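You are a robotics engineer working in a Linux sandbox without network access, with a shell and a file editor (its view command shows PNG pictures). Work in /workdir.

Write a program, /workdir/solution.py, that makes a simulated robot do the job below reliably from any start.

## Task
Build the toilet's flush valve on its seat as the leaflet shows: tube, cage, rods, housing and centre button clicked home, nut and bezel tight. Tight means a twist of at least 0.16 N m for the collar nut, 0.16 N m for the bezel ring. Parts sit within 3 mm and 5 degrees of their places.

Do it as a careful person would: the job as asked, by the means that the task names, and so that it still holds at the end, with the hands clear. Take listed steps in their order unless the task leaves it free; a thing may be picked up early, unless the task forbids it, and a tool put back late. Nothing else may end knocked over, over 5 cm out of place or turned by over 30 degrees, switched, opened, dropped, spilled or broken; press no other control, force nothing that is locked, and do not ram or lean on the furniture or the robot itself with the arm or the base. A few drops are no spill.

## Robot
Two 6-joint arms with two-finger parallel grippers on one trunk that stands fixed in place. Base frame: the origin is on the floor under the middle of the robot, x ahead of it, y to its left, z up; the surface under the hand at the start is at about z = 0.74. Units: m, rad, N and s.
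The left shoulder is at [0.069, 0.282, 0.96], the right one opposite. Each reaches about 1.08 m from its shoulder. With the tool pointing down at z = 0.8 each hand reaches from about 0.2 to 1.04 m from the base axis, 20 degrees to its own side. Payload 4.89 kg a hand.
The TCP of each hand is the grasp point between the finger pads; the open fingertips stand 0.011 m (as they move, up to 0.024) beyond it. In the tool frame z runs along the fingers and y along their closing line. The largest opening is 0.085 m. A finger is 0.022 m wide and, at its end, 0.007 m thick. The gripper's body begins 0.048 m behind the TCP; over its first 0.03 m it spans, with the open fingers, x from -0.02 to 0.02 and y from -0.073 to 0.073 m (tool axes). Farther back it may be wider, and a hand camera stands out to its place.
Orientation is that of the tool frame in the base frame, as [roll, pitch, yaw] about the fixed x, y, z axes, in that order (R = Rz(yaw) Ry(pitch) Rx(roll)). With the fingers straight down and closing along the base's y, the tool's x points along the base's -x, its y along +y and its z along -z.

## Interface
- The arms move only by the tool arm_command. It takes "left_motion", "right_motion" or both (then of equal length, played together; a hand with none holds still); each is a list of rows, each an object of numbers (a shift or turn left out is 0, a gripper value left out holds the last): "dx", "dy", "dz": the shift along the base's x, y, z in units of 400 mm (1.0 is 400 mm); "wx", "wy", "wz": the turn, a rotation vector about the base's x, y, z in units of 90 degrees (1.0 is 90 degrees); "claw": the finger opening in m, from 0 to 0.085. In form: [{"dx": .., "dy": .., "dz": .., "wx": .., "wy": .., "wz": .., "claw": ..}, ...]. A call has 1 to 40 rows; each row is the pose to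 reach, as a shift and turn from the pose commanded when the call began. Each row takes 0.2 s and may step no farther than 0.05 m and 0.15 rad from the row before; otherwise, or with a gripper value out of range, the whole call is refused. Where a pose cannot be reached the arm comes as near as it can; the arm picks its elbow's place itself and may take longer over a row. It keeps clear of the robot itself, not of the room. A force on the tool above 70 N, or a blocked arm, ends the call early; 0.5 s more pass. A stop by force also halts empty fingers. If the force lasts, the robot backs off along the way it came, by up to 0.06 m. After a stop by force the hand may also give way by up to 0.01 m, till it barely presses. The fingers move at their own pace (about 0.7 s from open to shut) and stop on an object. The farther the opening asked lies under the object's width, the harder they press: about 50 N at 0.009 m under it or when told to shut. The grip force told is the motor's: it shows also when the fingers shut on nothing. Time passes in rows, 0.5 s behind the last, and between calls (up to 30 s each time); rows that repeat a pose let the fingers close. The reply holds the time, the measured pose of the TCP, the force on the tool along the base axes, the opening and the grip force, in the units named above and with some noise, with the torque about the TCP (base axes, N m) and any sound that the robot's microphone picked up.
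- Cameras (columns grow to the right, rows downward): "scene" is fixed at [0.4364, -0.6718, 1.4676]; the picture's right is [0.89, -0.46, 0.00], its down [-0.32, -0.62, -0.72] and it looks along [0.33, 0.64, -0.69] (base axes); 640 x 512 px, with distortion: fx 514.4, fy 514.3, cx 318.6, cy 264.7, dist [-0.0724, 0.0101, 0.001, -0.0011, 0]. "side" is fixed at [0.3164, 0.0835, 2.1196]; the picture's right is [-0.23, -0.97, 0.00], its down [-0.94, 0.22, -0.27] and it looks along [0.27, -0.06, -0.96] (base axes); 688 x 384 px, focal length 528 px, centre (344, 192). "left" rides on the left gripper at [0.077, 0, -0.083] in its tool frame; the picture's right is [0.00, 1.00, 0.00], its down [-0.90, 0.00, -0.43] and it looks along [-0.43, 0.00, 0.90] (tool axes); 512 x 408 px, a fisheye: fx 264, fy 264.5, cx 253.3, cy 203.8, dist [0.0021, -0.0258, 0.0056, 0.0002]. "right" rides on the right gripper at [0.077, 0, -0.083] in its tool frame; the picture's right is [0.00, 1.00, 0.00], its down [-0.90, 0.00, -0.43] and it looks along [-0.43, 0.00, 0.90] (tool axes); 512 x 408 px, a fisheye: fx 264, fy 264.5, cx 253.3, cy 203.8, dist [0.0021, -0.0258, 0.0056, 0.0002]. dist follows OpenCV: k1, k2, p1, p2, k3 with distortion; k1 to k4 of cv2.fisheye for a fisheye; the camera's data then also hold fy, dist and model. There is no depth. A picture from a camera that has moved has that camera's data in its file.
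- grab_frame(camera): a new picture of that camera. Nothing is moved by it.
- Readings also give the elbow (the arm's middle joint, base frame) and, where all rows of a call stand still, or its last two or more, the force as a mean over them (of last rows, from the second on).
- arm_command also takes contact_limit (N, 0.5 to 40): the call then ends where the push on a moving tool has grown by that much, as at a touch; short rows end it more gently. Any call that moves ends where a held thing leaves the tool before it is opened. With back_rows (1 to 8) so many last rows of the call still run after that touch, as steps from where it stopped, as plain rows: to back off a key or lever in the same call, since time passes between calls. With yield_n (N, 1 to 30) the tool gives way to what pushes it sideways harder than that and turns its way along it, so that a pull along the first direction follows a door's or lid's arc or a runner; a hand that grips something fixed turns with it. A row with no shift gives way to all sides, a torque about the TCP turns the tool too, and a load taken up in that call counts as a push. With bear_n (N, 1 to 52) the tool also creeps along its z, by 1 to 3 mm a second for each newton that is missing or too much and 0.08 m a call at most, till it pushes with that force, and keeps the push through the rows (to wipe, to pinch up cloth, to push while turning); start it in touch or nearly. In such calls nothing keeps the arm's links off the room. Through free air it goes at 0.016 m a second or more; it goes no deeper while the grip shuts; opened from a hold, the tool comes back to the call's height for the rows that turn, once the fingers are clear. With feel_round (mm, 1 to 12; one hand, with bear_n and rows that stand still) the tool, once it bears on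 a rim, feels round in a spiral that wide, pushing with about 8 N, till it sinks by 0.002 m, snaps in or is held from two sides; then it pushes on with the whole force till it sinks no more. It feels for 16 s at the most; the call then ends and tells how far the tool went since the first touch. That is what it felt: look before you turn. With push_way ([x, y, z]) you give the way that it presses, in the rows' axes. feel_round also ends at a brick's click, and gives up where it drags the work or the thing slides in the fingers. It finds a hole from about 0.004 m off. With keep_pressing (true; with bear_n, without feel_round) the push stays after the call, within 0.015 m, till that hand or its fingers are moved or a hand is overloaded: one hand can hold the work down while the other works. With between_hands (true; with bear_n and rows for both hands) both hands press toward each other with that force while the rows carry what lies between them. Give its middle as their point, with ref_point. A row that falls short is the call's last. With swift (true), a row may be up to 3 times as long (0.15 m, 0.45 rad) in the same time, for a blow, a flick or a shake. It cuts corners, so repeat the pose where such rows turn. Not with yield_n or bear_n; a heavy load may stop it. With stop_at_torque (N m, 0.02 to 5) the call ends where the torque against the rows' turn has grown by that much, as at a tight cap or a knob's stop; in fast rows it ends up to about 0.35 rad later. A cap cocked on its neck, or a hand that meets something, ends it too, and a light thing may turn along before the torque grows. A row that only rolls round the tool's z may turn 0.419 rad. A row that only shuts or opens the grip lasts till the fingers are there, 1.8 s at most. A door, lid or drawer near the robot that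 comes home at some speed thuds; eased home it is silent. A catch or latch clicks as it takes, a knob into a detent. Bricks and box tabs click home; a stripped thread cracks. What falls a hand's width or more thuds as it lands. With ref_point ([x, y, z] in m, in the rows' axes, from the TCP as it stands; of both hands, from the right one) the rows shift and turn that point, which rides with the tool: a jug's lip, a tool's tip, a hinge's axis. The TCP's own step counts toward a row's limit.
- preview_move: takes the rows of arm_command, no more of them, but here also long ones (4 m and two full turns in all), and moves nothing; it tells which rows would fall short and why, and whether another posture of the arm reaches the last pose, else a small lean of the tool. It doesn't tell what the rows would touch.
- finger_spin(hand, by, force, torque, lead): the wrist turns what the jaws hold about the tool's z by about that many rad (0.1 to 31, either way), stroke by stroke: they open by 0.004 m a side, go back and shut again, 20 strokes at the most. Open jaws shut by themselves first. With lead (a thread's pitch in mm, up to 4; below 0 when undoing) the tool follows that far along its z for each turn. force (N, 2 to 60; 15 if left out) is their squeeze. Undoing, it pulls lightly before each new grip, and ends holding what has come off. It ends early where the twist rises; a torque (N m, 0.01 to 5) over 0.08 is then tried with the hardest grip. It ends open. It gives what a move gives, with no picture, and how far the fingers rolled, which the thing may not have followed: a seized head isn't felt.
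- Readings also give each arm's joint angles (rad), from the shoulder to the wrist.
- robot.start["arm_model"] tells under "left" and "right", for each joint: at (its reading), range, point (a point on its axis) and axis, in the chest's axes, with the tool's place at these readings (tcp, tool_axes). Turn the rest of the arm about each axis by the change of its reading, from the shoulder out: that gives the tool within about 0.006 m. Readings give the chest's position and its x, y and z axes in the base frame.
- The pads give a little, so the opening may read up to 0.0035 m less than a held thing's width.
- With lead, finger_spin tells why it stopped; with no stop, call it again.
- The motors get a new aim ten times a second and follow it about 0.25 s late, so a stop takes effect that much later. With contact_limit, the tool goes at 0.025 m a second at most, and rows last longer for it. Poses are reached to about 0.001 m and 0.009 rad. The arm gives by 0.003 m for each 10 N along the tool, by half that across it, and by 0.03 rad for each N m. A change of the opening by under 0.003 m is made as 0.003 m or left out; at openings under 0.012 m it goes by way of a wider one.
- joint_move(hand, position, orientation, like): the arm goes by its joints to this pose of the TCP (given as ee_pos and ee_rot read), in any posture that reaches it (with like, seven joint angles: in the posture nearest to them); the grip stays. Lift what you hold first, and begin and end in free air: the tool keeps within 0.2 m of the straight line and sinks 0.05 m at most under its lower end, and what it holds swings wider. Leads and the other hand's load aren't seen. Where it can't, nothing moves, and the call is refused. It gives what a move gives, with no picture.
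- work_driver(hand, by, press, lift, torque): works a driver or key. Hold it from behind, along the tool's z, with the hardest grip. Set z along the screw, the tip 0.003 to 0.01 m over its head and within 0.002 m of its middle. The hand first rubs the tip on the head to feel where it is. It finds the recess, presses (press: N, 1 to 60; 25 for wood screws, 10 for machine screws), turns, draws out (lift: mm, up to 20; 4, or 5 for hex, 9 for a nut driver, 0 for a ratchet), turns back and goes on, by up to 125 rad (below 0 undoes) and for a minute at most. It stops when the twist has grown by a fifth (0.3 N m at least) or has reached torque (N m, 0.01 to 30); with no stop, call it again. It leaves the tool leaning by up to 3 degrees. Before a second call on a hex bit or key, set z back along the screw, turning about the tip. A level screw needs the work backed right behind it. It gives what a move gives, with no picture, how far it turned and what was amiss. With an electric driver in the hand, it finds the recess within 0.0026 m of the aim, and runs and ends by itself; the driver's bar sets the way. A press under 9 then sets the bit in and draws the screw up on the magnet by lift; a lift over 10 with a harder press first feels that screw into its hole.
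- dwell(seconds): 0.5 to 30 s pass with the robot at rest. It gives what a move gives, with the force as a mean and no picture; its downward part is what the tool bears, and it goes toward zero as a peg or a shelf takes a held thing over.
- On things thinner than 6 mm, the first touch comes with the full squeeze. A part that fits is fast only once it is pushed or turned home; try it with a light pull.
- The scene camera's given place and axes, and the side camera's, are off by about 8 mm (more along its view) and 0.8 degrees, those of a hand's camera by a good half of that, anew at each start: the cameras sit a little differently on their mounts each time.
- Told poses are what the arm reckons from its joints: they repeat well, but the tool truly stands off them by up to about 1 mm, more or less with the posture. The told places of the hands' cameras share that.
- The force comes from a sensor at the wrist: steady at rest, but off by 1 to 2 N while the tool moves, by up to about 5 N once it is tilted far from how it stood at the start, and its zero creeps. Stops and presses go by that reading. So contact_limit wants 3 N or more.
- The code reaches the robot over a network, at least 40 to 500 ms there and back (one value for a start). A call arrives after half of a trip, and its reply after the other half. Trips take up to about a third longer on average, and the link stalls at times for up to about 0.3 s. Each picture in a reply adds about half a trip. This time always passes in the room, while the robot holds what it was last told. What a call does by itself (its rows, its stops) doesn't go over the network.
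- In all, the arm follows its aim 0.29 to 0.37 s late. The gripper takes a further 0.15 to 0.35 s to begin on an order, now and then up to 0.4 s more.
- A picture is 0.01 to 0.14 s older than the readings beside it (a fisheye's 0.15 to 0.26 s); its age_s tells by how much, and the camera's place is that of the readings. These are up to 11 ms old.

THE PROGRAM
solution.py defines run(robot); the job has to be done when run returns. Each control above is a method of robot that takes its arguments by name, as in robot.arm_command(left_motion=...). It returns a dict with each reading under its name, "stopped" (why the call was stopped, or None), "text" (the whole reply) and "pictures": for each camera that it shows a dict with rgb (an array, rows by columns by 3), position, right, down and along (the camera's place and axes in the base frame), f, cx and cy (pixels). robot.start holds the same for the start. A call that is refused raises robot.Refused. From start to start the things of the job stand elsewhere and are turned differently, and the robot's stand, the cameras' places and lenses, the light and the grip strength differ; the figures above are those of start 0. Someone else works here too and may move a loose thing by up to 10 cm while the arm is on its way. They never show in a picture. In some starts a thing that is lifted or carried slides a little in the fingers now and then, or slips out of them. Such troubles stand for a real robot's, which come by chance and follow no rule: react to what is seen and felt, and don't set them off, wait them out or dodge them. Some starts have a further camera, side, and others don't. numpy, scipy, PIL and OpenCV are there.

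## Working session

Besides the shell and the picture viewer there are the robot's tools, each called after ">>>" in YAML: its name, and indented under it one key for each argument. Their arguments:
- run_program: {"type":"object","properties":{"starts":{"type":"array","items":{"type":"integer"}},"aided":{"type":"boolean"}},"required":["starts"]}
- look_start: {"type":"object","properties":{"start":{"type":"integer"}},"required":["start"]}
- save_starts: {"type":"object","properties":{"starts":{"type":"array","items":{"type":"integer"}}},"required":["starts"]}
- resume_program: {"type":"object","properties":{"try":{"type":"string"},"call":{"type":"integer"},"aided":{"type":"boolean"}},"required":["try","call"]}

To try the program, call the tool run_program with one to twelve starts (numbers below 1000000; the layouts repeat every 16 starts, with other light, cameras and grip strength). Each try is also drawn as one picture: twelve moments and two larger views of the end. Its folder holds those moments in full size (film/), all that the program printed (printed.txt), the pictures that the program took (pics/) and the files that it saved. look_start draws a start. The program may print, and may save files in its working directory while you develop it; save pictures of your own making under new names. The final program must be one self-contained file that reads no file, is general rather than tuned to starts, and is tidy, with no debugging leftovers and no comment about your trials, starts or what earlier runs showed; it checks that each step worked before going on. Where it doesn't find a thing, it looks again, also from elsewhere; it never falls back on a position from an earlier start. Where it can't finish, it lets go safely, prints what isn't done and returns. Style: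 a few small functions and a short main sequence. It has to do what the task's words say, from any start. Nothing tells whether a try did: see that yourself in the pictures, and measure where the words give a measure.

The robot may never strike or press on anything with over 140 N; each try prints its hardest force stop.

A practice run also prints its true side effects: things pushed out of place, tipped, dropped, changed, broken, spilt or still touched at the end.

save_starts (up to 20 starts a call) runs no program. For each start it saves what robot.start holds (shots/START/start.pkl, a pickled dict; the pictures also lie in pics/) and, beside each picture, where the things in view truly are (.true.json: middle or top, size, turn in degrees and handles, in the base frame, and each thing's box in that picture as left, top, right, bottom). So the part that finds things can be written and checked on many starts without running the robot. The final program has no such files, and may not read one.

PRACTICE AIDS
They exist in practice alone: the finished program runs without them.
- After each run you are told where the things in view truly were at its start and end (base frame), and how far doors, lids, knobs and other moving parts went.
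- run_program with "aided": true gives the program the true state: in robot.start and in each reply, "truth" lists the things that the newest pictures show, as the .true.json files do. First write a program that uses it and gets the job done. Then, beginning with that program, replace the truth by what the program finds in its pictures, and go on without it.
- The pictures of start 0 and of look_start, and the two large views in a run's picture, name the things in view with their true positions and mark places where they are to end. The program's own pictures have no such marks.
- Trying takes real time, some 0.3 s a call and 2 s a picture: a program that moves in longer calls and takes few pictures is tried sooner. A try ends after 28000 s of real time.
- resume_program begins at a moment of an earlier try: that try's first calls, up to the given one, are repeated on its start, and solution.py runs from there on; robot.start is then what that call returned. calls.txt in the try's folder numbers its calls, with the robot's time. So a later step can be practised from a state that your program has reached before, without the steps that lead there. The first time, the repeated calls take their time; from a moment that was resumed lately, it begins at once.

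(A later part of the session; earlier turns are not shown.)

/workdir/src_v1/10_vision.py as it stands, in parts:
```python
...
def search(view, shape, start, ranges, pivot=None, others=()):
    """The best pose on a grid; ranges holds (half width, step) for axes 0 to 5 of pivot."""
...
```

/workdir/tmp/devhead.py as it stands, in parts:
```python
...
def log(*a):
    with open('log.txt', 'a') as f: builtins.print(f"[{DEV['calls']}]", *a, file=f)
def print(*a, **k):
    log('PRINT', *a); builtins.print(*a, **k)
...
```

```bash
cd /workdir && cat dev.py; for s in 22 30 31; do echo "=== $s"; awk '/before centre button/{f=1} /before bezel/{f=0} f' runs/027_start$s/log.txt | cut -c1-210 | uniq; done
```

```text
"""offline helpers"""
import glob, pickle, json, time, types, sys
def build(parts=None):
    src=''.join(open(f).read() for f in sorted(glob.glob('/workdir/src/*.py')))
    m=types.ModuleType('sol'); sys.modules['sol']=m; exec(compile(src,'sol','exec'),m.__dict__); return m
S=build()
import numpy as np, cv2
class FakeHand:
    def __init__(s,side): s.side=side; s.mount=np.eye(4); s.gap=85
def overview(i):
    hands={s:FakeHand(s) for s in('left','right')}
    log=pickle.load(open(glob.glob(f'/workdir/runs/00[67]_start{i}/overview.pkl')[0],'rb'))
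    return hands,[S.View(hands[s],p) for s,g,p in log]
def truth(i):
    seen={}
    for f in glob.glob(f'/workdir/shots/{i}/pics/*.true.json'):
        for t in json.load(open(f))['things']: seen[(t['name'],tuple(t['centre']))]=t
    return list(seen.values())
def sheet(ims,n,f):
    ims=list(ims)
    while len(ims)%n: ims.append(np.zeros_like(ims[0]))
    cv2.imwrite(f,np.vstack([np.hstack(ims[i:i+n]) for i in range(0,len(ims),n)]))
def overlay(view,items,scale=2,crop=None,others=()):
    """items: (shape,pose); crop: half size in px round the first item"""
    im=cv2.resize(view.rgb.astype(np.uint8)[...,::-1],None,fx=scale,fy=scale,interpolation=cv2.INTER_CUBIC)
    c=None
    for k,(sh,fr) in enumerate(items):
        e=view.outline(sh,fr,[o for j,o in enumerate(items) if j!=k]+list(others))
        if len(e)==0: continue
        at=view.pixels(S.apply(fr,e[:,:3]))
        if c is None: c=(at.min(0)+at.max(0))/2
        for p in at: cv2.circle(im,tuple(int(v) for v in np.rint(((p+.5)*scale-.5)*16)),12,[(0,0,255),(255,0,255),(0,255,255),(255,255,0)][k%4],-1,cv2.LINE_AA,4)
    if crop:
        if c is None: c=np.array([256,204])
        im=cv2.getRectSubPix(im,(2*crop*scale,2*crop*scale),tuple(float(round(v)) for v in c*scale))
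    return im
_cal={}
def survey(i,run='0*'):
    """calibrated survey views of a collecting run"""
    f=sorted(glob.glob(f'/workdir/runs/{run}_start{i}/overview.pkl'))[-1]
    log=pickle.load(open(f,'rb'))
    hands={s:FakeHand(s) for s in('left','right')}
    V=[(t,S.View(hands[s],p)) for t,s,g,p in log]
    cf=f.replace('overview.pkl','cal.pkl')
    try: m,seat=pickle.load(open(cf,'rb'))
    except FileNotFoundError:
        seat0=max(S.Survey([V[0][1]]).sightings('seat',np.eye(4)),key=lambda e:e[0])[1]
        for s in hands: seat=S.calibrate([v for t,v in V if v.hand.side==s],seat0)
        m={s:hands[s].mount for s in hands}; pickle.dump((m,seat),open(cf,'wb'))
    for s in hands: hands[s].mount=m[s]
    return hands,seat,V
def truthd(i):
    return {t['name']:t for t in truth(i)}
def fake_bench(i):
    r=types.SimpleNamespace(start=pickle.load(open(f'/workdir/shots/{i}/start.pkl','rb')))
    return S.Bench(r)
SEATS={0:(720,-50),1:(570,100),2:(620,0),3:(670,100),4:(620,50),5:(620,-50),6:(670,100),7:(720,50),8:(520,50),9:(720,-50),10:(620,-100),11:(570,-50),12:(670,-100),13:(670,-50),14:(720,0),15:(570,0)}
=== 22
[304] CHECKPOINT before centre button
[304] centre button right lean 1.1 slide 0 to ring button
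[306] #79 spot centre button fit=0.47 moved=[ 1.03  0.78 -0.01]
[312] #80 held centre button fit=[0.32 0.39] moved=[-12.18  -1.14   0.72] tilt=[   1. -212.   -0.]
[312] #81 mate ring button fit=0.32 moved=[-0.4  -0.94 -0.  ] tilt=[-0. -0. -0.]
[314] #82 held centre button fit=[0.23 0.4 ] moved=[-2.14  0.45 11.41] tilt=[-0. 30. -0.]
[314] #83 mate ring button fit=0.22 moved=[ 0.31 -0.05 -0.  ] tilt=[ 1. -0. -0.]
[316] down [ 0.12  0.07 12.18] [1.3 0.5 3.9]
[317] [ 689.1   71.4 1041.2] F [-1.4  0.  10.2] gap 19.6 38.2 the right tool went since the first touch: [0.0019, 0.0012, -0.0004]
[318] down [ 0.08  0.3  12.  ] [1.1 0.4 2.4]
[319]   >> heard: pop
[319] [ 686.8   72.1 1041. ] F [1.6 0.1 3.7] gap 19.6 38.4 the right tool went since the first touch: [-0.0026, 0.0007, 0.0] | heard: pop | stopped in row 5 (right hand): it sank and bears again, or is held fro
[320] down [-0.18 -0.12 11.56] [1.  0.1 3. ]
[321] [ 687.7   74.3 1041. ] F [-0.1 -2.  11.6] gap 19.6 38.0 the right tool went since the first touch: [0.0011, 0.0024, 0.0002]
[322] down [-1.1  -0.21 11.37] [1.3 0.2 2.8]
[324] #84 held centre button fit=[0.17 0.4 ] moved=[-6.62  0.19 -3.39] tilt=[  -0. -153.    0.]
[324] #85 mate ring button fit=0.22 moved=[ 0.69 -0.45 -0.  ] tilt=[ 1.  0. -0.]
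[326] #86 held centre button fit=[0.41 0.48] moved=[ 0.19  0.06 -0.16] tilt=[-0.  0.  0.]
[326] #87 mate ring button fit=0.3 moved=[ 0.69  0.2  -0.  ] tilt=[ 1. -0. -0.]
[328] down [-0.07 -0.29  8.5 ] [0.9 0.5 4.5]
[329] [ 692.3   66.6 1037.4] F [-0.9  0.   9.5] gap 19.6 38.0 the right tool went since the first touch: [0.0019, 0.0006, -0.0002]
[330] down [ 0.27 -0.43  8.12] [1.  0.2 2.9]
[331] [ 694.7   66.6 1037. ] F [-0.9 -0.9  9.2] gap 19.6 38.2 the right tool went since the first touch: [0.0017, 0.0009, 0.0001]
[332] down [ 0.42 -0.95  7.64] [0.8 0.1 2.6]
[333] [ 697.    66.2 1036.8] F [-0.2  0.2 10.9] gap 19.6 38.3 the right tool went since the first touch: [0.0021, 0.0003, 0.0001]
[334] down [ 0.06 -0.6   7.3 ] [1.2 0.5 4.6]
[337] #88 held centre button fit=[0.23 0.36] moved=[ 8.43  0.61 -8.37] tilt=[-0. -5. -0.]
[339] set down [ 0.4   0.39 -7.21]
[341] PRINT the centre button does not go down; trying again
[341] CHECKPOINT trouble
[367] stray centre button [(np.float64(0.48), 0, array([ 792., -184.])), (np.float64(0.36), 0, array([379., 651.])), (np.float64(0.35), 0, array([379., 403.])), (np.float64(0.3), 0, array([379., 637.]))]
[367] {'seat': [669, 100, 740], 'leaflet': [909, -89, 740], 'holder': [780, 345, 740], 'bezel ring': [523, 155, 740], 'centre button': [823, -163, 750]}
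[367] CHECKPOINT looked again
[367] centre button right lean 1.1 slide 0 to ring button
[369] #89 spot centre button fit=0.5 moved=[ 1.35  0.78 -0.01]
[375] #90 held centre button fit=[0.4  0.35] moved=[-0.28  1.03 -0.03] tilt=[ -0. -10.   0.]
[375] #91 mate ring button fit=0.37 moved=[ 0.42 -0.38 -0.  ] tilt=[ 0. -0. -0.]
[377] #92 held centre button fit=[0.41 0.48] moved=[-0.35  0.18 -0.02] tilt=[ 0. -4. -0.]
[377] #93 mate ring button fit=0.3 moved=[ 0.58 -0.3  -0.  ] tilt=[ 0. -0. -0.]
[379] down [ 0.21 -0.15  0.06] [1.4 0.  4.6]
[380]   >> heard: snap
[380] press 22 [ 0.88 -0.29 -1.39] [1.3 0.1 4.3] 0
[381] press 30 [ 1.62  0.99 -1.74] [1.2 0.7 6. ] 0
[384] #94 check centre button fit=0.6 moved=[ 0.14 -0.26 -2.18]
[388] top centre button 28 [ 0.55 -0.08  0.23] [-0.7 -1.3  3.6] 1
[392] top centre button 40 [ 0.35 -0.38  0.03] [ 0.2 -1.   3.7] 1
[396] top centre button 52 [ 0.55 -0.28 -0.77] [-1.5  0.7 51.8] 1
[401]   >> heard: snap
[401] top second rod 28 [ 0.13 -0.6  -4.15] [-0.8 -0.5  5. ] 0
=== 30
[330] CHECKPOINT before centre button
[330] centre button right lean 1.35 slide 0 to ring button
[332] #80 spot centre button fit=0.49 moved=[-0.18  1.68 -0.01]
[338] #81 held centre button fit=[0.29 0.37] moved=[-5.79  0.12  6.65] tilt=[ 0. -3.  0.]
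[338] #82 mate ring button fit=0.26 moved=[ 0.72 -0.21 -0.  ] tilt=[ 0. -0. -0.]
[340] #83 held centre button fit=[0.33 0.36] moved=[ 0.05  0.06 -0.19] tilt=[ 0. -5. -0.]
[340] #84 mate ring button fit=0.17 moved=[ 0.02 -0.01 -0.  ] tilt=[0. 0. 0.]
[342] down [ 0.37  0.15 20.17] [-4.9 -2.9 -1.5]
[343] [ 731.7  -22.3 1038.6] F [-4.4 -0.9  6.8] gap 20.0 45.8 the right tool went since the first touch: [0.0004, -0.0023, 0.0]
[344] down [ 0.21 -0.6  19.95] [-4.6 -3.4 -1.4]
[345] [ 732.6  -25.5 1038.4] F [-4.7 -1.2  5.8] gap 20.0 45.9 the right tool went since the first touch: [0.0001, -0.0024, 0.0001]
[346] down [ 0.1  -0.08 19.86] [-4.4 -3.8 -1.1]
[347] [ 734.2  -26.6 1038.3] F [-5.6 -2.4  6.9] gap 20.0 45.7 the right tool went since the first touch: [0.0011, -0.0008, 0.0002]
[348] down [ 0.53 -1.11 19.71] [-5.3 -3.5 -1.7]
[350] #85 held centre button fit=[0.36 0.39] moved=[ 0.29  0.3  -0.07] tilt=[-0. -6.  0.]
[350] #86 mate ring button fit=0.14 moved=[-0.24 -0.24 -0.  ] tilt=[0. 0. 0.]
[352] #87 held centre button fit=[0.34 0.41] moved=[-5.1   0.12  0.36] tilt=[ -0. -37.   0.]
[352] #88 mate ring button fit=0.23 moved=[-0.3  -0.28 -0.  ] tilt=[1. 0. 0.]
[354] down [-0.74  0.49 15.66] [-4.9 -3.4 -0.6]
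[355] [ 732.1  -19.4 1037.6] F [-5.8 -5.   4.8] gap 20.0 45.9 the right tool went since the first touch: [0.0014, 0.0021, -0.0001]
[356] down [ 0.69  0.14 15.16] [-5.1 -3.7 -0.4]
[357] [ 732.7  -21.7 1037.3] F [-5.5 -2.2  4. ] gap 20.0 45.4 the right tool went since the first touch: [0.0004, -0.0023, 0.0]
[358] down [ 0.23 -0.31 15.32] [-5.3 -3.   0. ]
[359] [ 733.7  -24.7 1037.3] F [-5.2 -2.   6.6] gap 20.0 46.1 the right tool went since the first touch: [0.0004, -0.0024, 0.0001]
[360] down [-0.62 -0.18 15.31] [-4.9 -2.9  0.1]
[363] #89 held centre button fit=[0.28 0.7 ] moved=[ 7.72 -0.19 -7.85] tilt=[ -0. -26.   0.]
[365] set down [-0.3   0.75 -1.99]
[367] PRINT the centre button does not go down; trying again
[367] CHECKPOINT trouble
[393] stray centre button [(np.float64(0.49), 0, array([ 630., -340.])), (np.float64(0.24), 0, array([ 491., -350.])), (np.float64(0.23), 0, array([ 463., -449.])), (np.float64(0.17), 0, array([799.,   9.]))]
[393] {'seat': [720, 0, 740], 'leaflet': [933, -92, 740], 'holder': [755, 250, 740], 'bezel ring': [838, 26, 740], 'centre button': [647, -306, 750]}
[393] CHECKPOINT looked again
[393] centre button right lean 1.35 slide 0 to ring button
[395] #90 spot centre button fit=0.53 moved=[-0.23  1.41 -0.01]
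[401] #91 held centre button fit=[0.32 0.35] moved=[-0.26 -0.6   0.05] tilt=[0. 0. 0.]
[401] #92 mate ring button fit=0.28 moved=[ 0.32 -0.57 -0.  ] tilt=[ 0.  0. -0.]
[403] #93 held centre button fit=[0.33 0.36] moved=[-0.2  -0.23 -0.09] tilt=[0. 4. 0.]
[403] #94 mate ring button fit=0.25 moved=[ 0.45 -0.4  -0.  ] tilt=[0. 0. 0.]
[405] down [0.13 0.22 0.63] [-5.2 -3.1  0.3]
[406] press 22 [ 0.06 -0.26  0.28] [-5.3 -3.5  1.3] 0
[407]   >> heard: snap
[407] press 30 [-0.23  0.34 -2.42] [-6.3 -2.7  3.8] -1
[410] #95 check centre button fit=0.49 moved=[-0.13 -0.29 -2.17]
=== 31
[330] CHECKPOINT before centre button
[330] centre button left lean 1.57 slide 0 to ring button
[333] #80 spot centre button fit=0.51 moved=[-0.93  0.01 -0.01]
[339] #81 held centre button fit=[0.38 0.51] moved=[-4.14 -0.03  2.52] tilt=[  0. -60.  -0.]
[339] #82 mate ring button fit=0.12 moved=[ 0.53  0.71 -0.01] tilt=[ 0. -0. -0.]
[341] #83 held centre button fit=[0.38 0.42] moved=[ 0.06 -0.11 -0.08] tilt=[ 0. -0.  0.]
[341] #84 mate ring button fit=0.04 moved=[ 0.32  0.67 -0.01] tilt=[0. 0. 0.]
[343] down [ 0.09 -0.26 25.21] [-3.6  0.6  3.1]
[344] [ 584.6   17.7 1034. ] F [-2.4 -2.   8.8] gap 19.6 31.6 the left tool went since the first touch: [-0.0012, 0.0016, -0.0005]
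[345] down [-0.23  0.01 24.59] [-3.4  0.1  2.5]
[346] [ 586.1   19.1 1034.2] F [-5.5  0.4  7.8] gap 19.6 31.8 the left tool went since the first touch: [0.0018, 0.0009, 0.0003]
[347] down [ 0.46  0.51 24.7 ] [-4.4 -0.2  2.2]
[348] [ 589.2   19.9 1034. ] F [-5.5  0.4  8.5] gap 20.1 32.1 the left tool went since the first touch: [0.0027, 0.0004, 0.0003]
[349] down [ 0.19  0.07 24.59] [-4.6  0.1  3.1]
[351] #85 held centre button fit=[0.33 0.37] moved=[-0.31 -0.11 -1.37] tilt=[  0. -12.   0.]
[351] #86 mate ring button fit=0.23 moved=[ 0.37 -0.02 -0.  ] tilt=[ 0. -0. -0.]
[353] #87 held centre button fit=[0.37 0.43] moved=[ 0.38 -0.04 -0.5 ] tilt=[-0. -1.  0.]
[353] #88 mate ring button fit=0.04 moved=[ 0.13 -0.28  0.  ] tilt=[-0.  0. -0.]
[355] down [-0.67 -0.06 24.19] [-3.6  0.4  2.4]
[356]   >> heard: pop
[356] [ 587.3   14.6 1033. ] F [-4.3  0.4  2.2] gap 19.6 31.9 the left tool went since the first touch: [0.0031, 0.0003, -0.0001] | heard: pop | stopped in row 5 (left hand): it sank and bears again, or is held
[357]   >> heard: snap
[357] down [-0.96 -0.17 24.22] [-3.9  0.1  2.7]
[358]   >> heard: pop
[358] [ 588.4   15.4 1033.1] F [-4.4  0.1  9.8] gap 19.6 32.4 the left tool went since the first touch: [0.0016, 0.0006, 0.0] | heard: pop
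[359] down [ 0.7   0.04 24.42] [-3.7  0.5  2.9]
[360]   >> heard: pop
[360] [ 591.2   15.9 1033.2] F [-4.5  0.6  9.5] gap 20.1 31.9 the left tool went since the first touch: [0.0023, 0.0004, 0.0] | heard: pop
[361] down [ 0.12  0.15 24.36] [-4.2  0.8  3.5]
[364] #89 held centre button fit=[0.44 0.48] moved=[ 0.37 -0.83 -0.93] tilt=[  0. -15.  -0.]
[366] set down [ 0.12 -0.52 -2.01]
[368] PRINT the centre button does not go down; trying again
[368] CHECKPOINT trouble
[394] stray centre button [(np.float64(0.57), 0, array([426., -20.])), (np.float64(0.35), 0, array([282., -89.])), (np.float64(0.32), 0, array([341., 466.])), (np.float64(0.23), 0, array([285., 556.]))]
[394] {'seat': [570, 0, 740], 'leaflet': [812, -111, 740], 'holder': [687, 275, 740], 'bezel ring': [505, -205, 740], 'centre button': [426, -20, 750]}
[394] CHECKPOINT looked again
[394] centre button left lean 1.57 slide 0 to ring button
[397] #90 spot centre button fit=0.47 moved=[-1.06 -0.01 -0.  ]
[403] #91 held centre button fit=[0.4 0.5] moved=[-1.09  0.15  1.53] tilt=[-0. 45. -0.]
[403] #92 mate ring button fit=0.07 moved=[ 0.51 -0.39 -0.  ] tilt=[-0. -0. -0.]
[405] #93 held centre button fit=[0.57 0.57] moved=[ 0.27 -0.   -0.38] tilt=[-0. -3. -0.]
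[405] #94 mate ring button fit=0.25 moved=[ 0.42  0.25 -0.  ] tilt=[-0.  0.  0.]
[407] down [-0.04  0.13  0.1 ] [-3.4  0.3  3.3]
[408]   >> heard: snap
[408] press 22 [-0.39 -0.26 -1.05] [-3.5  0.9  3.5] 1
[409] press 30 [-0.61 -0.29 -2.04] [-3.2 -0.1  2.9] 1
[412] #95 check centre button fit=0.6 moved=[ 0.1   0.34 -2.54]
[416] top centre button 28 [ 0.57  0.64 -0.83] [ 0.  -0.3  2.6] 2
[420] top centre button 40 [ 1.57  0.84 -0.83] [ 0.  -0.1  3.2] 2
[424] top centre button 52 [ 0.67  0.34 -1.73] [-2.8 -4.  51.8] 2
[428] top second rod 28 [ 0.42  0.06 -4.61] [-0.8  0.3  1.6] 2
[433]   >> heard: snap, snap
[433] top first rod 28 [-0.01  0.72 -4.21] [-1.3  0.4  3.1] 0
```

```bash
cd /workdir && cat tmp/notes.py; grep -h "held centre" runs/027_start*/log.txt | cut -c1-130 | head -60; grep -H "centre button .* lean" runs/027_start*/log.txt | cut -c1-120
```

```text
import sys; sys.path.insert(0,'/workdir')
from dev import *
def load(run,n):
    d=pickle.load(open(glob.glob(f'/workdir/runs/{run}*/notes/{int(n):03d}.pkl')[0],'rb'))
    h=FakeHand(d['side']); h.mount=d['mount']; v=S.View(h,d['lens']); v.fingers=S.Shape(boxes=d['fingers'])
    mk=lambda L:[(S.Shape(*s),f) for s,f in L]
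    return d,v,mk(d['items']),mk(d['others'])
if __name__=='__main__':
    ims=[]; run=sys.argv[1]
    for n in sys.argv[2:]:
        if '_' in n: run=n; continue
        d,v,items,others=load(run,n)
        sh,fr=items[0]; e=v.outline(sh,fr,others)
        half=60
        if len(e): at=v.pixels(S.apply(fr,e[:,:3])); half=int(np.clip((at.max(0)-at.min(0)).max()/2+20,45,200))
        im=cv2.resize(overlay(v,items,max(1,round(190/half)),half,others),(380,380),interpolation=cv2.INTER_AREA)
        cv2.putText(im,f"{n} {d['kind']} {d['name']}",(3,14),0,.5,(0,255,255),1); ims.append(im)
    sheet(ims,min(4,len(ims)),'/workdir/tmp/a.png')
[299] #80 held centre button fit=[0.36 0.43] moved=[-0.95 -0.49 -0.13] tilt=[0. 5. 0.]
[341] #83 held centre button fit=[0.43 0.37] moved=[-0.34 -0.11  0.14] tilt=[ 0. 15.  0.]
[343] #85 held centre button fit=[0.61 0.37] moved=[-0.19 -0.03  0.12] tilt=[0. 3. 0.]
[325] #80 held centre button fit=[0.57 0.58] moved=[-0.34  0.65  1.02] tilt=[-0. 14. -0.]
[327] #82 held centre button fit=[0.59 0.44] moved=[-0.28 -0.09  0.25] tilt=[-0.  3. -0.]
[301] #80 held centre button fit=[0.5  0.52] moved=[-0.33  0.25  0.49] tilt=[ 0. 15. -0.]
[303] #82 held centre button fit=[0.51 0.48] moved=[-0.04  0.06  0.04] tilt=[0. 3. 0.]
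[353] #81 held centre button fit=[0.36 0.38] moved=[0.2  0.16 0.06] tilt=[ 0.  7. -0.]
[355] #83 held centre button fit=[0.48 0.6 ] moved=[-2.78 -0.07 -1.38] tilt=[   0. -120.   -0.]
[311] #80 held centre button fit=[0.38 0.35] moved=[-0.51  0.55  0.15] tilt=[-0.  4. -0.]
[313] #82 held centre button fit=[0.38 0.43] moved=[-0.09 -0.05 -0.21] tilt=[ 0.  1. -0.]
[319] #80 held centre button fit=[0.41 0.47] moved=[ 0.16 -0.5  -0.29] tilt=[ 0. -8. -0.]
[321] #82 held centre button fit=[0.47 0.46] moved=[ 0.12 -0.05 -0.27] tilt=[ 0. -4.  0.]
[312] #80 held centre button fit=[0.32 0.39] moved=[-12.18  -1.14   0.72] tilt=[   1. -212.   -0.]
[314] #82 held centre button fit=[0.23 0.4 ] moved=[-2.14  0.45 11.41] tilt=[-0. 30. -0.]
[324] #84 held centre button fit=[0.17 0.4 ] moved=[-6.62  0.19 -3.39] tilt=[  -0. -153.    0.]
[326] #86 held centre button fit=[0.41 0.48] moved=[ 0.19  0.06 -0.16] tilt=[-0.  0.  0.]
[337] #88 held centre button fit=[0.23 0.36] moved=[ 8.43  0.61 -8.37] tilt=[-0. -5. -0.]
[375] #90 held centre button fit=[0.4  0.35] moved=[-0.28  1.03 -0.03] tilt=[ -0. -10.   0.]
[377] #92 held centre button fit=[0.41 0.48] moved=[-0.35  0.18 -0.02] tilt=[ 0. -4. -0.]
[363] #80 held centre button fit=[0.51 0.56] moved=[-0.22 -0.02  0.44] tilt=[ 0. 11. -0.]
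[365] #82 held centre button fit=[0.51 0.48] moved=[0.01 0.09 0.14] tilt=[ 0.  6. -0.]
[312] #80 held centre button fit=[0.47 0.57] moved=[-4.23  0.12  2.65] tilt=[ -0. -54.   0.]
[314] #82 held centre button fit=[0.58 0.58] moved=[-0.14  0.17  0.05] tilt=[-0. -0. -0.]
[338] #81 held centre button fit=[0.29 0.37] moved=[-5.79  0.12  6.65] tilt=[ 0. -3.  0.]
[340] #83 held centre button fit=[0.33 0.36] moved=[ 0.05  0.06 -0.19] tilt=[ 0. -5. -0.]
[350] #85 held centre button fit=[0.36 0.39] moved=[ 0.29  0.3  -0.07] tilt=[-0. -6.  0.]
[352] #87 held centre button fit=[0.34 0.41] moved=[-5.1   0.12  0.36] tilt=[ -0. -37.   0.]
[363] #89 held centre button fit=[0.28 0.7 ] moved=[ 7.72 -0.19 -7.85] tilt=[ -0. -26.   0.]
[401] #91 held centre button fit=[0.32 0.35] moved=[-0.26 -0.6   0.05] tilt=[0. 0. 0.]
[403] #93 held centre button fit=[0.33 0.36] moved=[-0.2  -0.23 -0.09] tilt=[0. 4. 0.]
[339] #81 held centre button fit=[0.38 0.51] moved=[-4.14 -0.03  2.52] tilt=[  0. -60.  -0.]
[341] #83 held centre button fit=[0.38 0.42] moved=[ 0.06 -0.11 -0.08] tilt=[ 0. -0.  0.]
[351] #85 held centre button fit=[0.33 0.37] moved=[-0.31 -0.11 -1.37] tilt=[  0. -12.   0.]
[353] #87 held centre button fit=[0.37 0.43] moved=[ 0.38 -0.04 -0.5 ] tilt=[-0. -1.  0.]
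[364] #89 held centre button fit=[0.44 0.48] moved=[ 0.37 -0.83 -0.93] tilt=[  0. -15.  -0.]
[403] #91 held centre button fit=[0.4 0.5] moved=[-1.09  0.15  1.53] tilt=[-0. 45. -0.]
[405] #93 held centre button fit=[0.57 0.57] moved=[ 0.27 -0.   -0.38] tilt=[-0. -3. -0.]
runs/027_start16/log.txt:[290] centre button right lean 1.57 slide 0 to [[ -1.     0.     0.  ]
runs/027_start16/log.txt:[303] centre button left lean 1.35 slide 0 to ring button
runs/027_start16/log.txt:[332] centre button left lean 1.35 slide 0 to ring button
runs/027_start17/log.txt:[316] centre button right lean 1.35 slide 0 to ring button
runs/027_start18/log.txt:[293] centre button right lean 1.35 slide 0 to ring button
runs/027_start19/log.txt:[345] centre button right lean 1.1 slide 0 to ring button
runs/027_start20/log.txt:[302] centre button left lean 1.57 slide 0 to ring button
runs/027_start21/log.txt:[311] centre button right lean 1.35 slide 0 to ring button
runs/027_start22/log.txt:[304] centre button right lean 1.1 slide 0 to ring button
runs/027_start22/log.txt:[367] centre button right lean 1.1 slide 0 to ring button
runs/027_start26/log.txt:[354] centre button right lean 1.35 slide 0 to ring button
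runs/027_start29/log.txt:[305] centre button right lean 1.35 slide 0 to ring button
runs/027_start30/log.txt:[330] centre button right lean 1.35 slide 0 to ring button
runs/027_start30/log.txt:[393] centre button right lean 1.35 slide 0 to ring button
runs/027_start31/log.txt:[330] centre button left lean 1.57 slide 0 to ring button
runs/027_start31/log.txt:[394] centre button left lean 1.57 slide 0 to ring button
```

```bash
cd /workdir && python tmp/notes.py 027_start22 80 82 86 90 027_start30 81 87 89 91 027_start31 81 83 91 93
```

```text
(no output)
```

View /workdir/tmp/a.png

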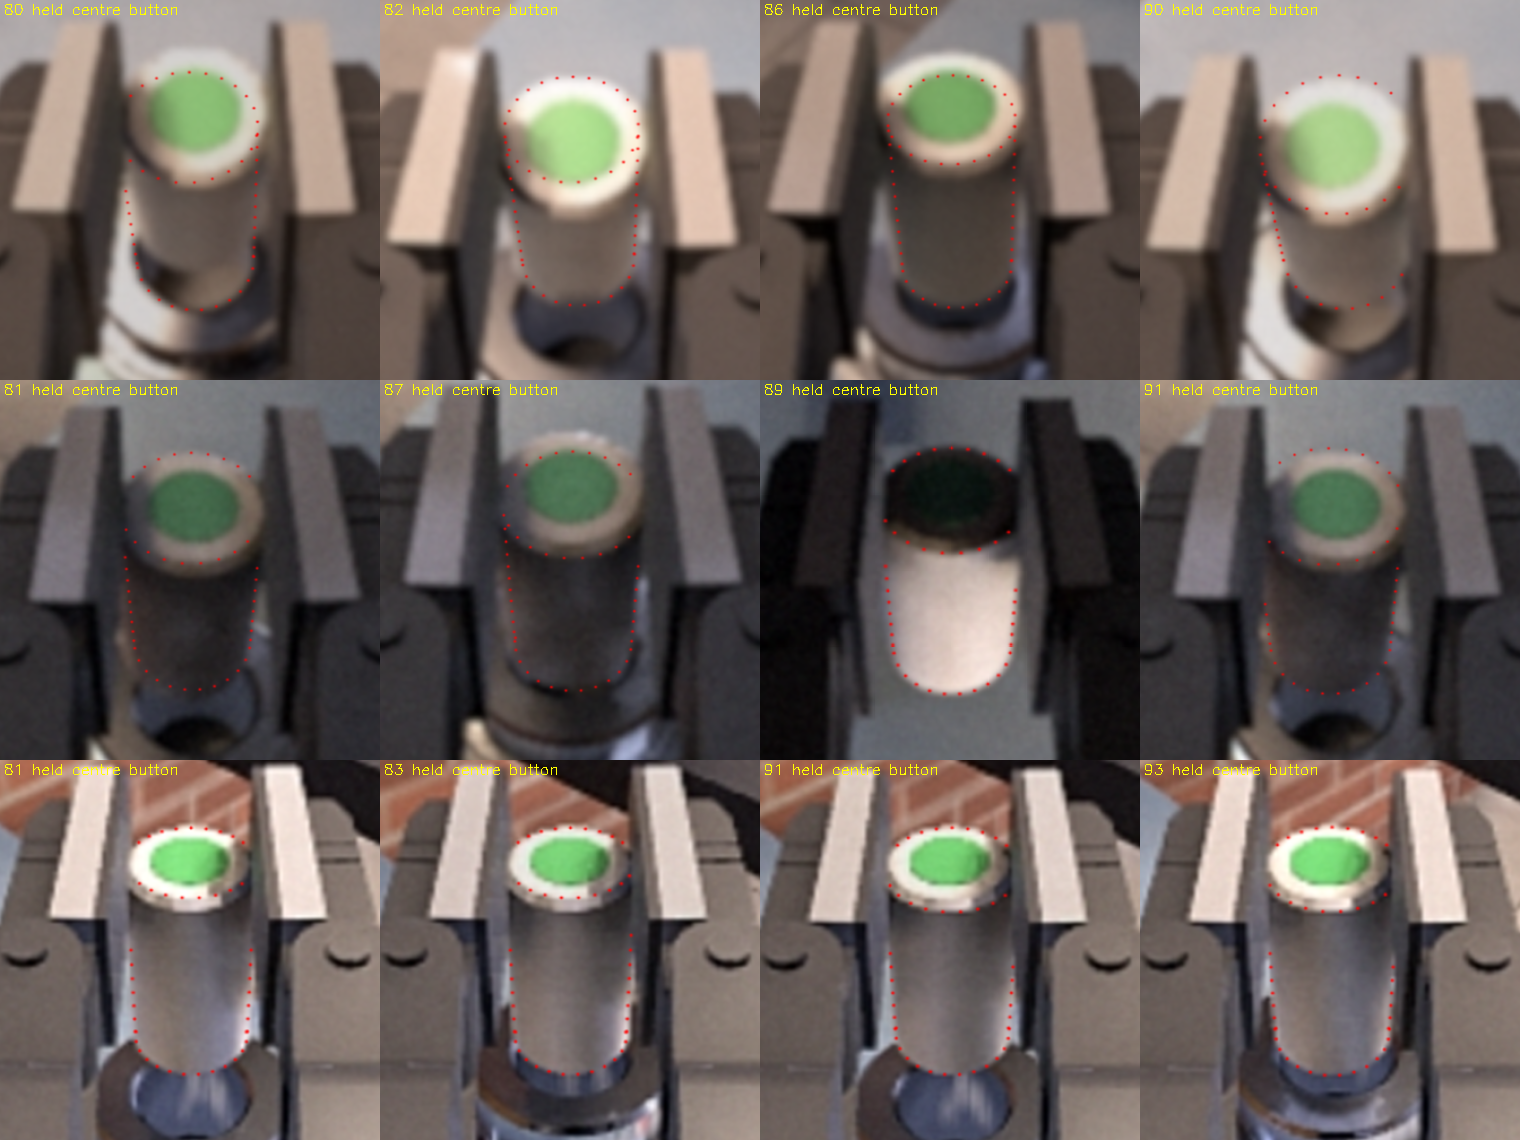

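```bash
cd /workdir && python - <<'E'
import re,glob,numpy as np
for f in sorted(glob.glob('runs/027_*/log.txt')):
    for l in open(f):
        m=re.search(r'held (.*) fit=\[(.*?)\] moved=\[(.*?)\] tilt=\[(.*?)\]',l)
        if m and 'centre' not in l:
            mv=np.array(m[3].split(),float); ti=np.array(m[4].split(),float)
            if np.linalg.norm(mv)>2.0 or np.abs(ti).max()>30: print(f[9:16],l.strip())
E
echo; awk '/before second rod/{f=1} /before slider/{f=0} f' runs/027_start26/log.txt | cut -c1-180 | uniq; awk '/before first rod/{f=1} /before second/{f=0} f' runs/027_start26/log.txt | cut -c1-180 | uniq
```

```text
start16 [215] #62 held collar nut fit=[0.39 0.4 ] moved=[-0.35  0.36 -2.38] tilt=[  0. -19.  -0.]
start26 [125] #28 held first rod fit=[0.26 0.33] moved=[3.33 0.03 9.7 ] tilt=[  1. 186.   0.]
start26 [143] #32 held second rod fit=[0.24 0.32] moved=[-5.11  0.55  8.13] tilt=[ 1. 12.  0.]
start26 [145] #34 held second rod fit=[0.28 0.38] moved=[4.13 0.15 6.66] tilt=[ -1. 176.  -0.]
start29 [219] #58 held top bridge fit=[0.37 0.71] moved=[-0.03  0.01  3.74] tilt=[0. 3. 0.]

[136] CHECKPOINT before second rod
[136] second rod left lean 0.0 slide 0 to valve cage
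[138] #31 spot second rod fit=0.33 moved=[-2.43  0.68 -0.  ]
[143] #32 held second rod fit=[0.24 0.32] moved=[-5.11  0.55  8.13] tilt=[ 1. 12.  0.]
[143] #33 mate valve cage fit=0.48 moved=[-0.52 -0.1   0.  ] tilt=[-1.  0. -2.]
[145] #34 held second rod fit=[0.28 0.38] moved=[4.13 0.15 6.66] tilt=[ -1. 176.  -0.]
[145] #35 mate valve cage fit=0.49 moved=[-0.7  -0.27 -0.  ] tilt=[-0. -1. -1.]
[147] down [-0.03  0.47 -3.54] [ 0.9 -0.3  0.6]
[148] press 22 [-0.42 -0.45 -3.53] [0.4 0.1 1.1] 0
[149] press 30 [ -0.56  -0.13 -13.23] [ 0.1 -0.2  1.6] 0
[152] #36 check second rod fit=0.15 moved=[-0.52  0.24  3.82]
[156] top second rod 28 [  0.58   1.39 -10.39] [-1.   1.6 13.2] 1
[160] top second rod 40 [  1.38   0.49 -11.19] [-1.4  1.2 36.9] 1
[164] top second rod 52 [  2.18   0.39 -11.19] [-2.  -0.7 51.7] 1
[165]   >> heard: pop
[169] top first rod 28 [ 0.6  -0.56 -0.09] [0.7 0.3 1.4] 2
[174] top overflow tube 28 [ 0.45  0.44 -0.37] [-1.5  0.3  2.5] 2
[179] top first rod 40 [ 1.1  -0.56 -0.09] [0.  0.2 3.3] 2
[184] top overflow tube 40 [ 1.45  0.64 -0.17] [-0.1 -0.1  3.8] 2
[189] top first rod 52 [ 0.7  -0.86 -0.59] [-6.   5.5 51.5] 2
[194] top overflow tube 52 [ 2.25  0.94 -0.97] [-6.5 -1.9 49.9] 2
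[195]   >> stopped in row 3 (right hand): the held thing left the tool; the commanded pose is now the measured one
[195] PRINT with the second rod on, a click is not home; trying again
[198]   >> heard: snap, snap
[198] top second rod 28 [0.58 0.09 0.41] [-1.  -0.1  2.4] 0
[116] CHECKPOINT before first rod
[116] first rod left lean 0.0 slide 0 to valve cage
[118] #25 spot first rod fit=0.33 moved=[-1.98  2.64  0.  ]
[123] #26 held first rod fit=[0.23 0.25] moved=[-1.29  0.14  0.08] tilt=[  3. -18.  -0.]
[123] #27 mate valve cage fit=0.52 moved=[-0.06  2.35 -0.  ] tilt=[ 2.  2. -1.]
[125] #28 held first rod fit=[0.26 0.33] moved=[3.33 0.03 9.7 ] tilt=[  1. 186.   0.]
[125] #29 mate valve cage fit=0.48 moved=[-0.12  2.47 -0.  ] tilt=[ 2.  2. -1.]
[127] down [ 0.31  0.65 -3.64] [ 0.5  1.2 -0.1]
[128] press 22 [ 0.45  2.54 -8.04] [-3.7  3.3 19.3] 0
[129] press 30 [  1.63  -1.02 -16.98] [-3.9 -0.7 38.2] 0
[132] #30 check first rod fit=0.43 moved=[ 0.7   0.25 -2.53]
[135]   >> heard: snap
[135] top first rod 28 [ 1.   -0.36  0.01] [-0.7  0.6  2.1] 0
```

```bash
cd /workdir && grep -B4 -A8 "PRINT the valve cage is not" runs/027_start19/log.txt | cut -c1-200; echo; grep -B3 -A6 "PRINT the ring button is not" runs/027_start30/log.txt | cut -c1-200; echo;  grep -B4 -A8 "PRINT the slider weight was not" runs/027_start31/log.txt | cut -c1-200; grep -c "heard: pop" runs/027_start*/log.txt
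```

```text
[106] #18 check ring float fit=0.6 moved=[ 1.08  0.16 -0.27]
[106] CHECKPOINT before valve cage
[106] valve cage left lean 0.62 slide 0 to overflow tube
[108] #19 spot valve cage fit=0.06 moved=[ 6.97 -5.82 -0.  ]
[108] PRINT the valve cage is not where it was; trying again
[108] CHECKPOINT trouble
[133] stray valve cage [(np.float64(0.56), 1, array([502.,  59.])), (np.float64(0.13), 0, array([499.,  20.])), (np.float64(0.12), 0, array([491.,  82.])), (np.float64(0.12), -1, array([503.,  71.]))]
[133] {'seat': [670, 99, 740], 'leaflet': [938, 40, 740], 'stop collar': [551, 280, 740], 'slider weight': [799, 266, 740], 'small float': [504, 352, 740], 'top bridge': [735, -288, 740], 'button hous
[133] CHECKPOINT looked again
[133] valve cage left lean 0.62 slide 0 to overflow tube
[136] #20 spot valve cage fit=0.48 moved=[ 0.6  -0.23  0.04]
[140]   >> left hand out of reach, approached as far as the arm can: row 22 (row 22: joint 3 at its end (1 is at the shoulder); short by 0.012 m and 0.0 rad)
[141] #21 held valve cage fit=[0.63 0.63] moved=[ 1.4  -0.24 -0.37] tilt=[-1.  3.  1.]

[288] CHECKPOINT before ring button
[288] ring button right lean 0.0 slide 0 to button housing
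[290] #73 spot ring button fit=0.22 moved=[-0.2   1.55 -0.  ]
[290] PRINT the ring button is not where it was; trying again
[290] CHECKPOINT trouble
[316] stray ring button [(np.float64(0.24), 1, array([ 742., -265.])), (np.float64(0.2), -1, array([433., 560.])), (np.float64(0.17), -1, array([ 741., -264.])), (np.float64(0.14), 1, array([ 741., -2
[316] {'seat': [720, 0, 740], 'leaflet': [933, -92, 740], 'holder': [755, 250, 740], 'bezel ring': [838, 26, 740], 'centre button': [651, -305, 750], 'ring button': [742, -265, 740]}
[316] CHECKPOINT looked again
[316] ring button right lean 0.0 slide 0 to button housing
[318] #74 spot ring button fit=0.24 moved=[-0.13  0.92 -0.01]

[156] #36 check second rod fit=0.4 moved=[-0.28 -0.21  0.61]
[156] CHECKPOINT before slider weight
[156] slider weight right lean 0.0 slide 0 to second rod
[160] #37 spot slider weight fit=0.58 moved=[0.67 0.57 0.01]
[163] PRINT the slider weight was not gripped; trying again
[163] CHECKPOINT trouble
[190] stray slider weight [(np.float64(0.73), 1, array([602., 153.])), (np.float64(0.09), 0, array([599., 143.]))]
[190] {'seat': [570, 0, 740], 'leaflet': [812, -111, 740], 'holder': [687, 275, 740], 'top bridge': [741, -73, 740], 'small float': [543, 237, 740], 'collar nut': [415, -182, 740], 'stop collar': [498
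[190] CHECKPOINT looked again
[190] slider weight left lean 0.0 slide 0 to second rod
[193] #38 spot slider weight fit=0.68 moved=[ 0.46 -0.28  0.01]
[198] #39 held slider weight fit=[0.5  0.47] moved=[ 0.19 -0.14 -0.77] tilt=[-0. -3. -0.]
[198] #40 mate second rod fit=0.34 moved=[-0.31 -0.46 -0.  ] tilt=[-0. -0. -0.]
runs/027_start16/log.txt:0
runs/027_start17/log.txt:2
runs/027_start18/log.txt:1
runs/027_start19/log.txt:2
runs/027_start20/log.txt:3
runs/027_start21/log.txt:2
runs/027_start22/log.txt:4
runs/027_start23/log.txt:0
runs/027_start26/log.txt:5
runs/027_start29/log.txt:3
runs/027_start30/log.txt:3
runs/027_start31/log.txt:6
```

```bash
cd /workdir && python - <<'E'
import re,glob,numpy as np,collections
D=collections.defaultdict(list)
for f in sorted(glob.glob('runs/027_*/log.txt')):
    for l in open(f):
        m=re.search(r'#(\d+) spot (.*) fit=(.*?) moved=\[(.*?)\]',l)
        if m: D[m[2]].append((float(m[3]),round(float(np.linalg.norm(np.array(m[4].split(),float))),1)))
for k,v in D.items(): print(k,[a for a,b in sorted(v)],'maxmove',max(b for a,b in v if a>.2))
E
python tmp/notes.py 027_start26 26 28 32 34 027_start30 73 74 75 77 027_start22 73 74 027_start17 25 26
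```

```text
seal disc [0.52, 0.64, 0.65, 0.7, 0.75, 0.75, 0.75, 0.75, 0.75, 0.76, 0.78, 0.78] maxmove 0.6
overflow tube [0.53, 0.58, 0.61, 0.61, 0.64, 0.66, 0.66, 0.66, 0.68, 0.69, 0.7, 0.7] maxmove 2.2
ring float [0.5, 0.53, 0.55, 0.56, 0.57, 0.59, 0.59, 0.6, 0.61, 0.63, 0.66, 0.66] maxmove 2.3
valve cage [0.05, 0.06, 0.08, 0.39, 0.48, 0.48, 0.48, 0.48, 0.51, 0.52, 0.52, 0.54, 0.54, 0.56, 0.58] maxmove 1.9
first rod [0.33, 0.33, 0.41, 0.42, 0.44, 0.48, 0.49, 0.5, 0.5, 0.51, 0.52] maxmove 3.3
second rod [0.31, 0.33, 0.48, 0.48, 0.48, 0.49, 0.51, 0.51, 0.52, 0.52, 0.54] maxmove 2.5
slider weight [0.47, 0.5, 0.5, 0.57, 0.58, 0.6, 0.61, 0.63, 0.63, 0.66, 0.66, 0.68] maxmove 0.9
stop collar [0.43, 0.51, 0.52, 0.52, 0.54, 0.58, 0.59, 0.63, 0.64, 0.64, 0.68] maxmove 2.7
small float [0.28, 0.42, 0.44, 0.48, 0.51, 0.53, 0.57, 0.58, 0.58, 0.59, 0.6] maxmove 2.2
top bridge [0.68, 0.68, 0.69, 0.75, 0.76, 0.76, 0.78, 0.8, 0.8, 0.81, 0.84] maxmove 1.2
collar nut [0.41, 0.44, 0.45, 0.48, 0.49, 0.54, 0.54, 0.55, 0.55, 0.55, 0.57] maxmove 1.1
button housing [0.34, 0.44, 0.46, 0.46, 0.47, 0.52, 0.53, 0.56, 0.56, 0.6, 0.62] maxmove 1.1
ring button [0.22, 0.24, 0.37, 0.37, 0.44, 0.45, 0.45, 0.46, 0.47, 0.47, 0.51, 0.51] maxmove 1.6
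centre button [0.02, 0.44, 0.47, 0.47, 0.48, 0.49, 0.5, 0.5, 0.5, 0.51, 0.53, 0.53, 0.53, 0.54, 0.58, 0.6] maxmove 2.1
bezel ring [0.4, 0.42, 0.45, 0.45, 0.45, 0.46, 0.48, 0.48, 0.5, 0.52, 0.53, 0.6] maxmove 1.5
```

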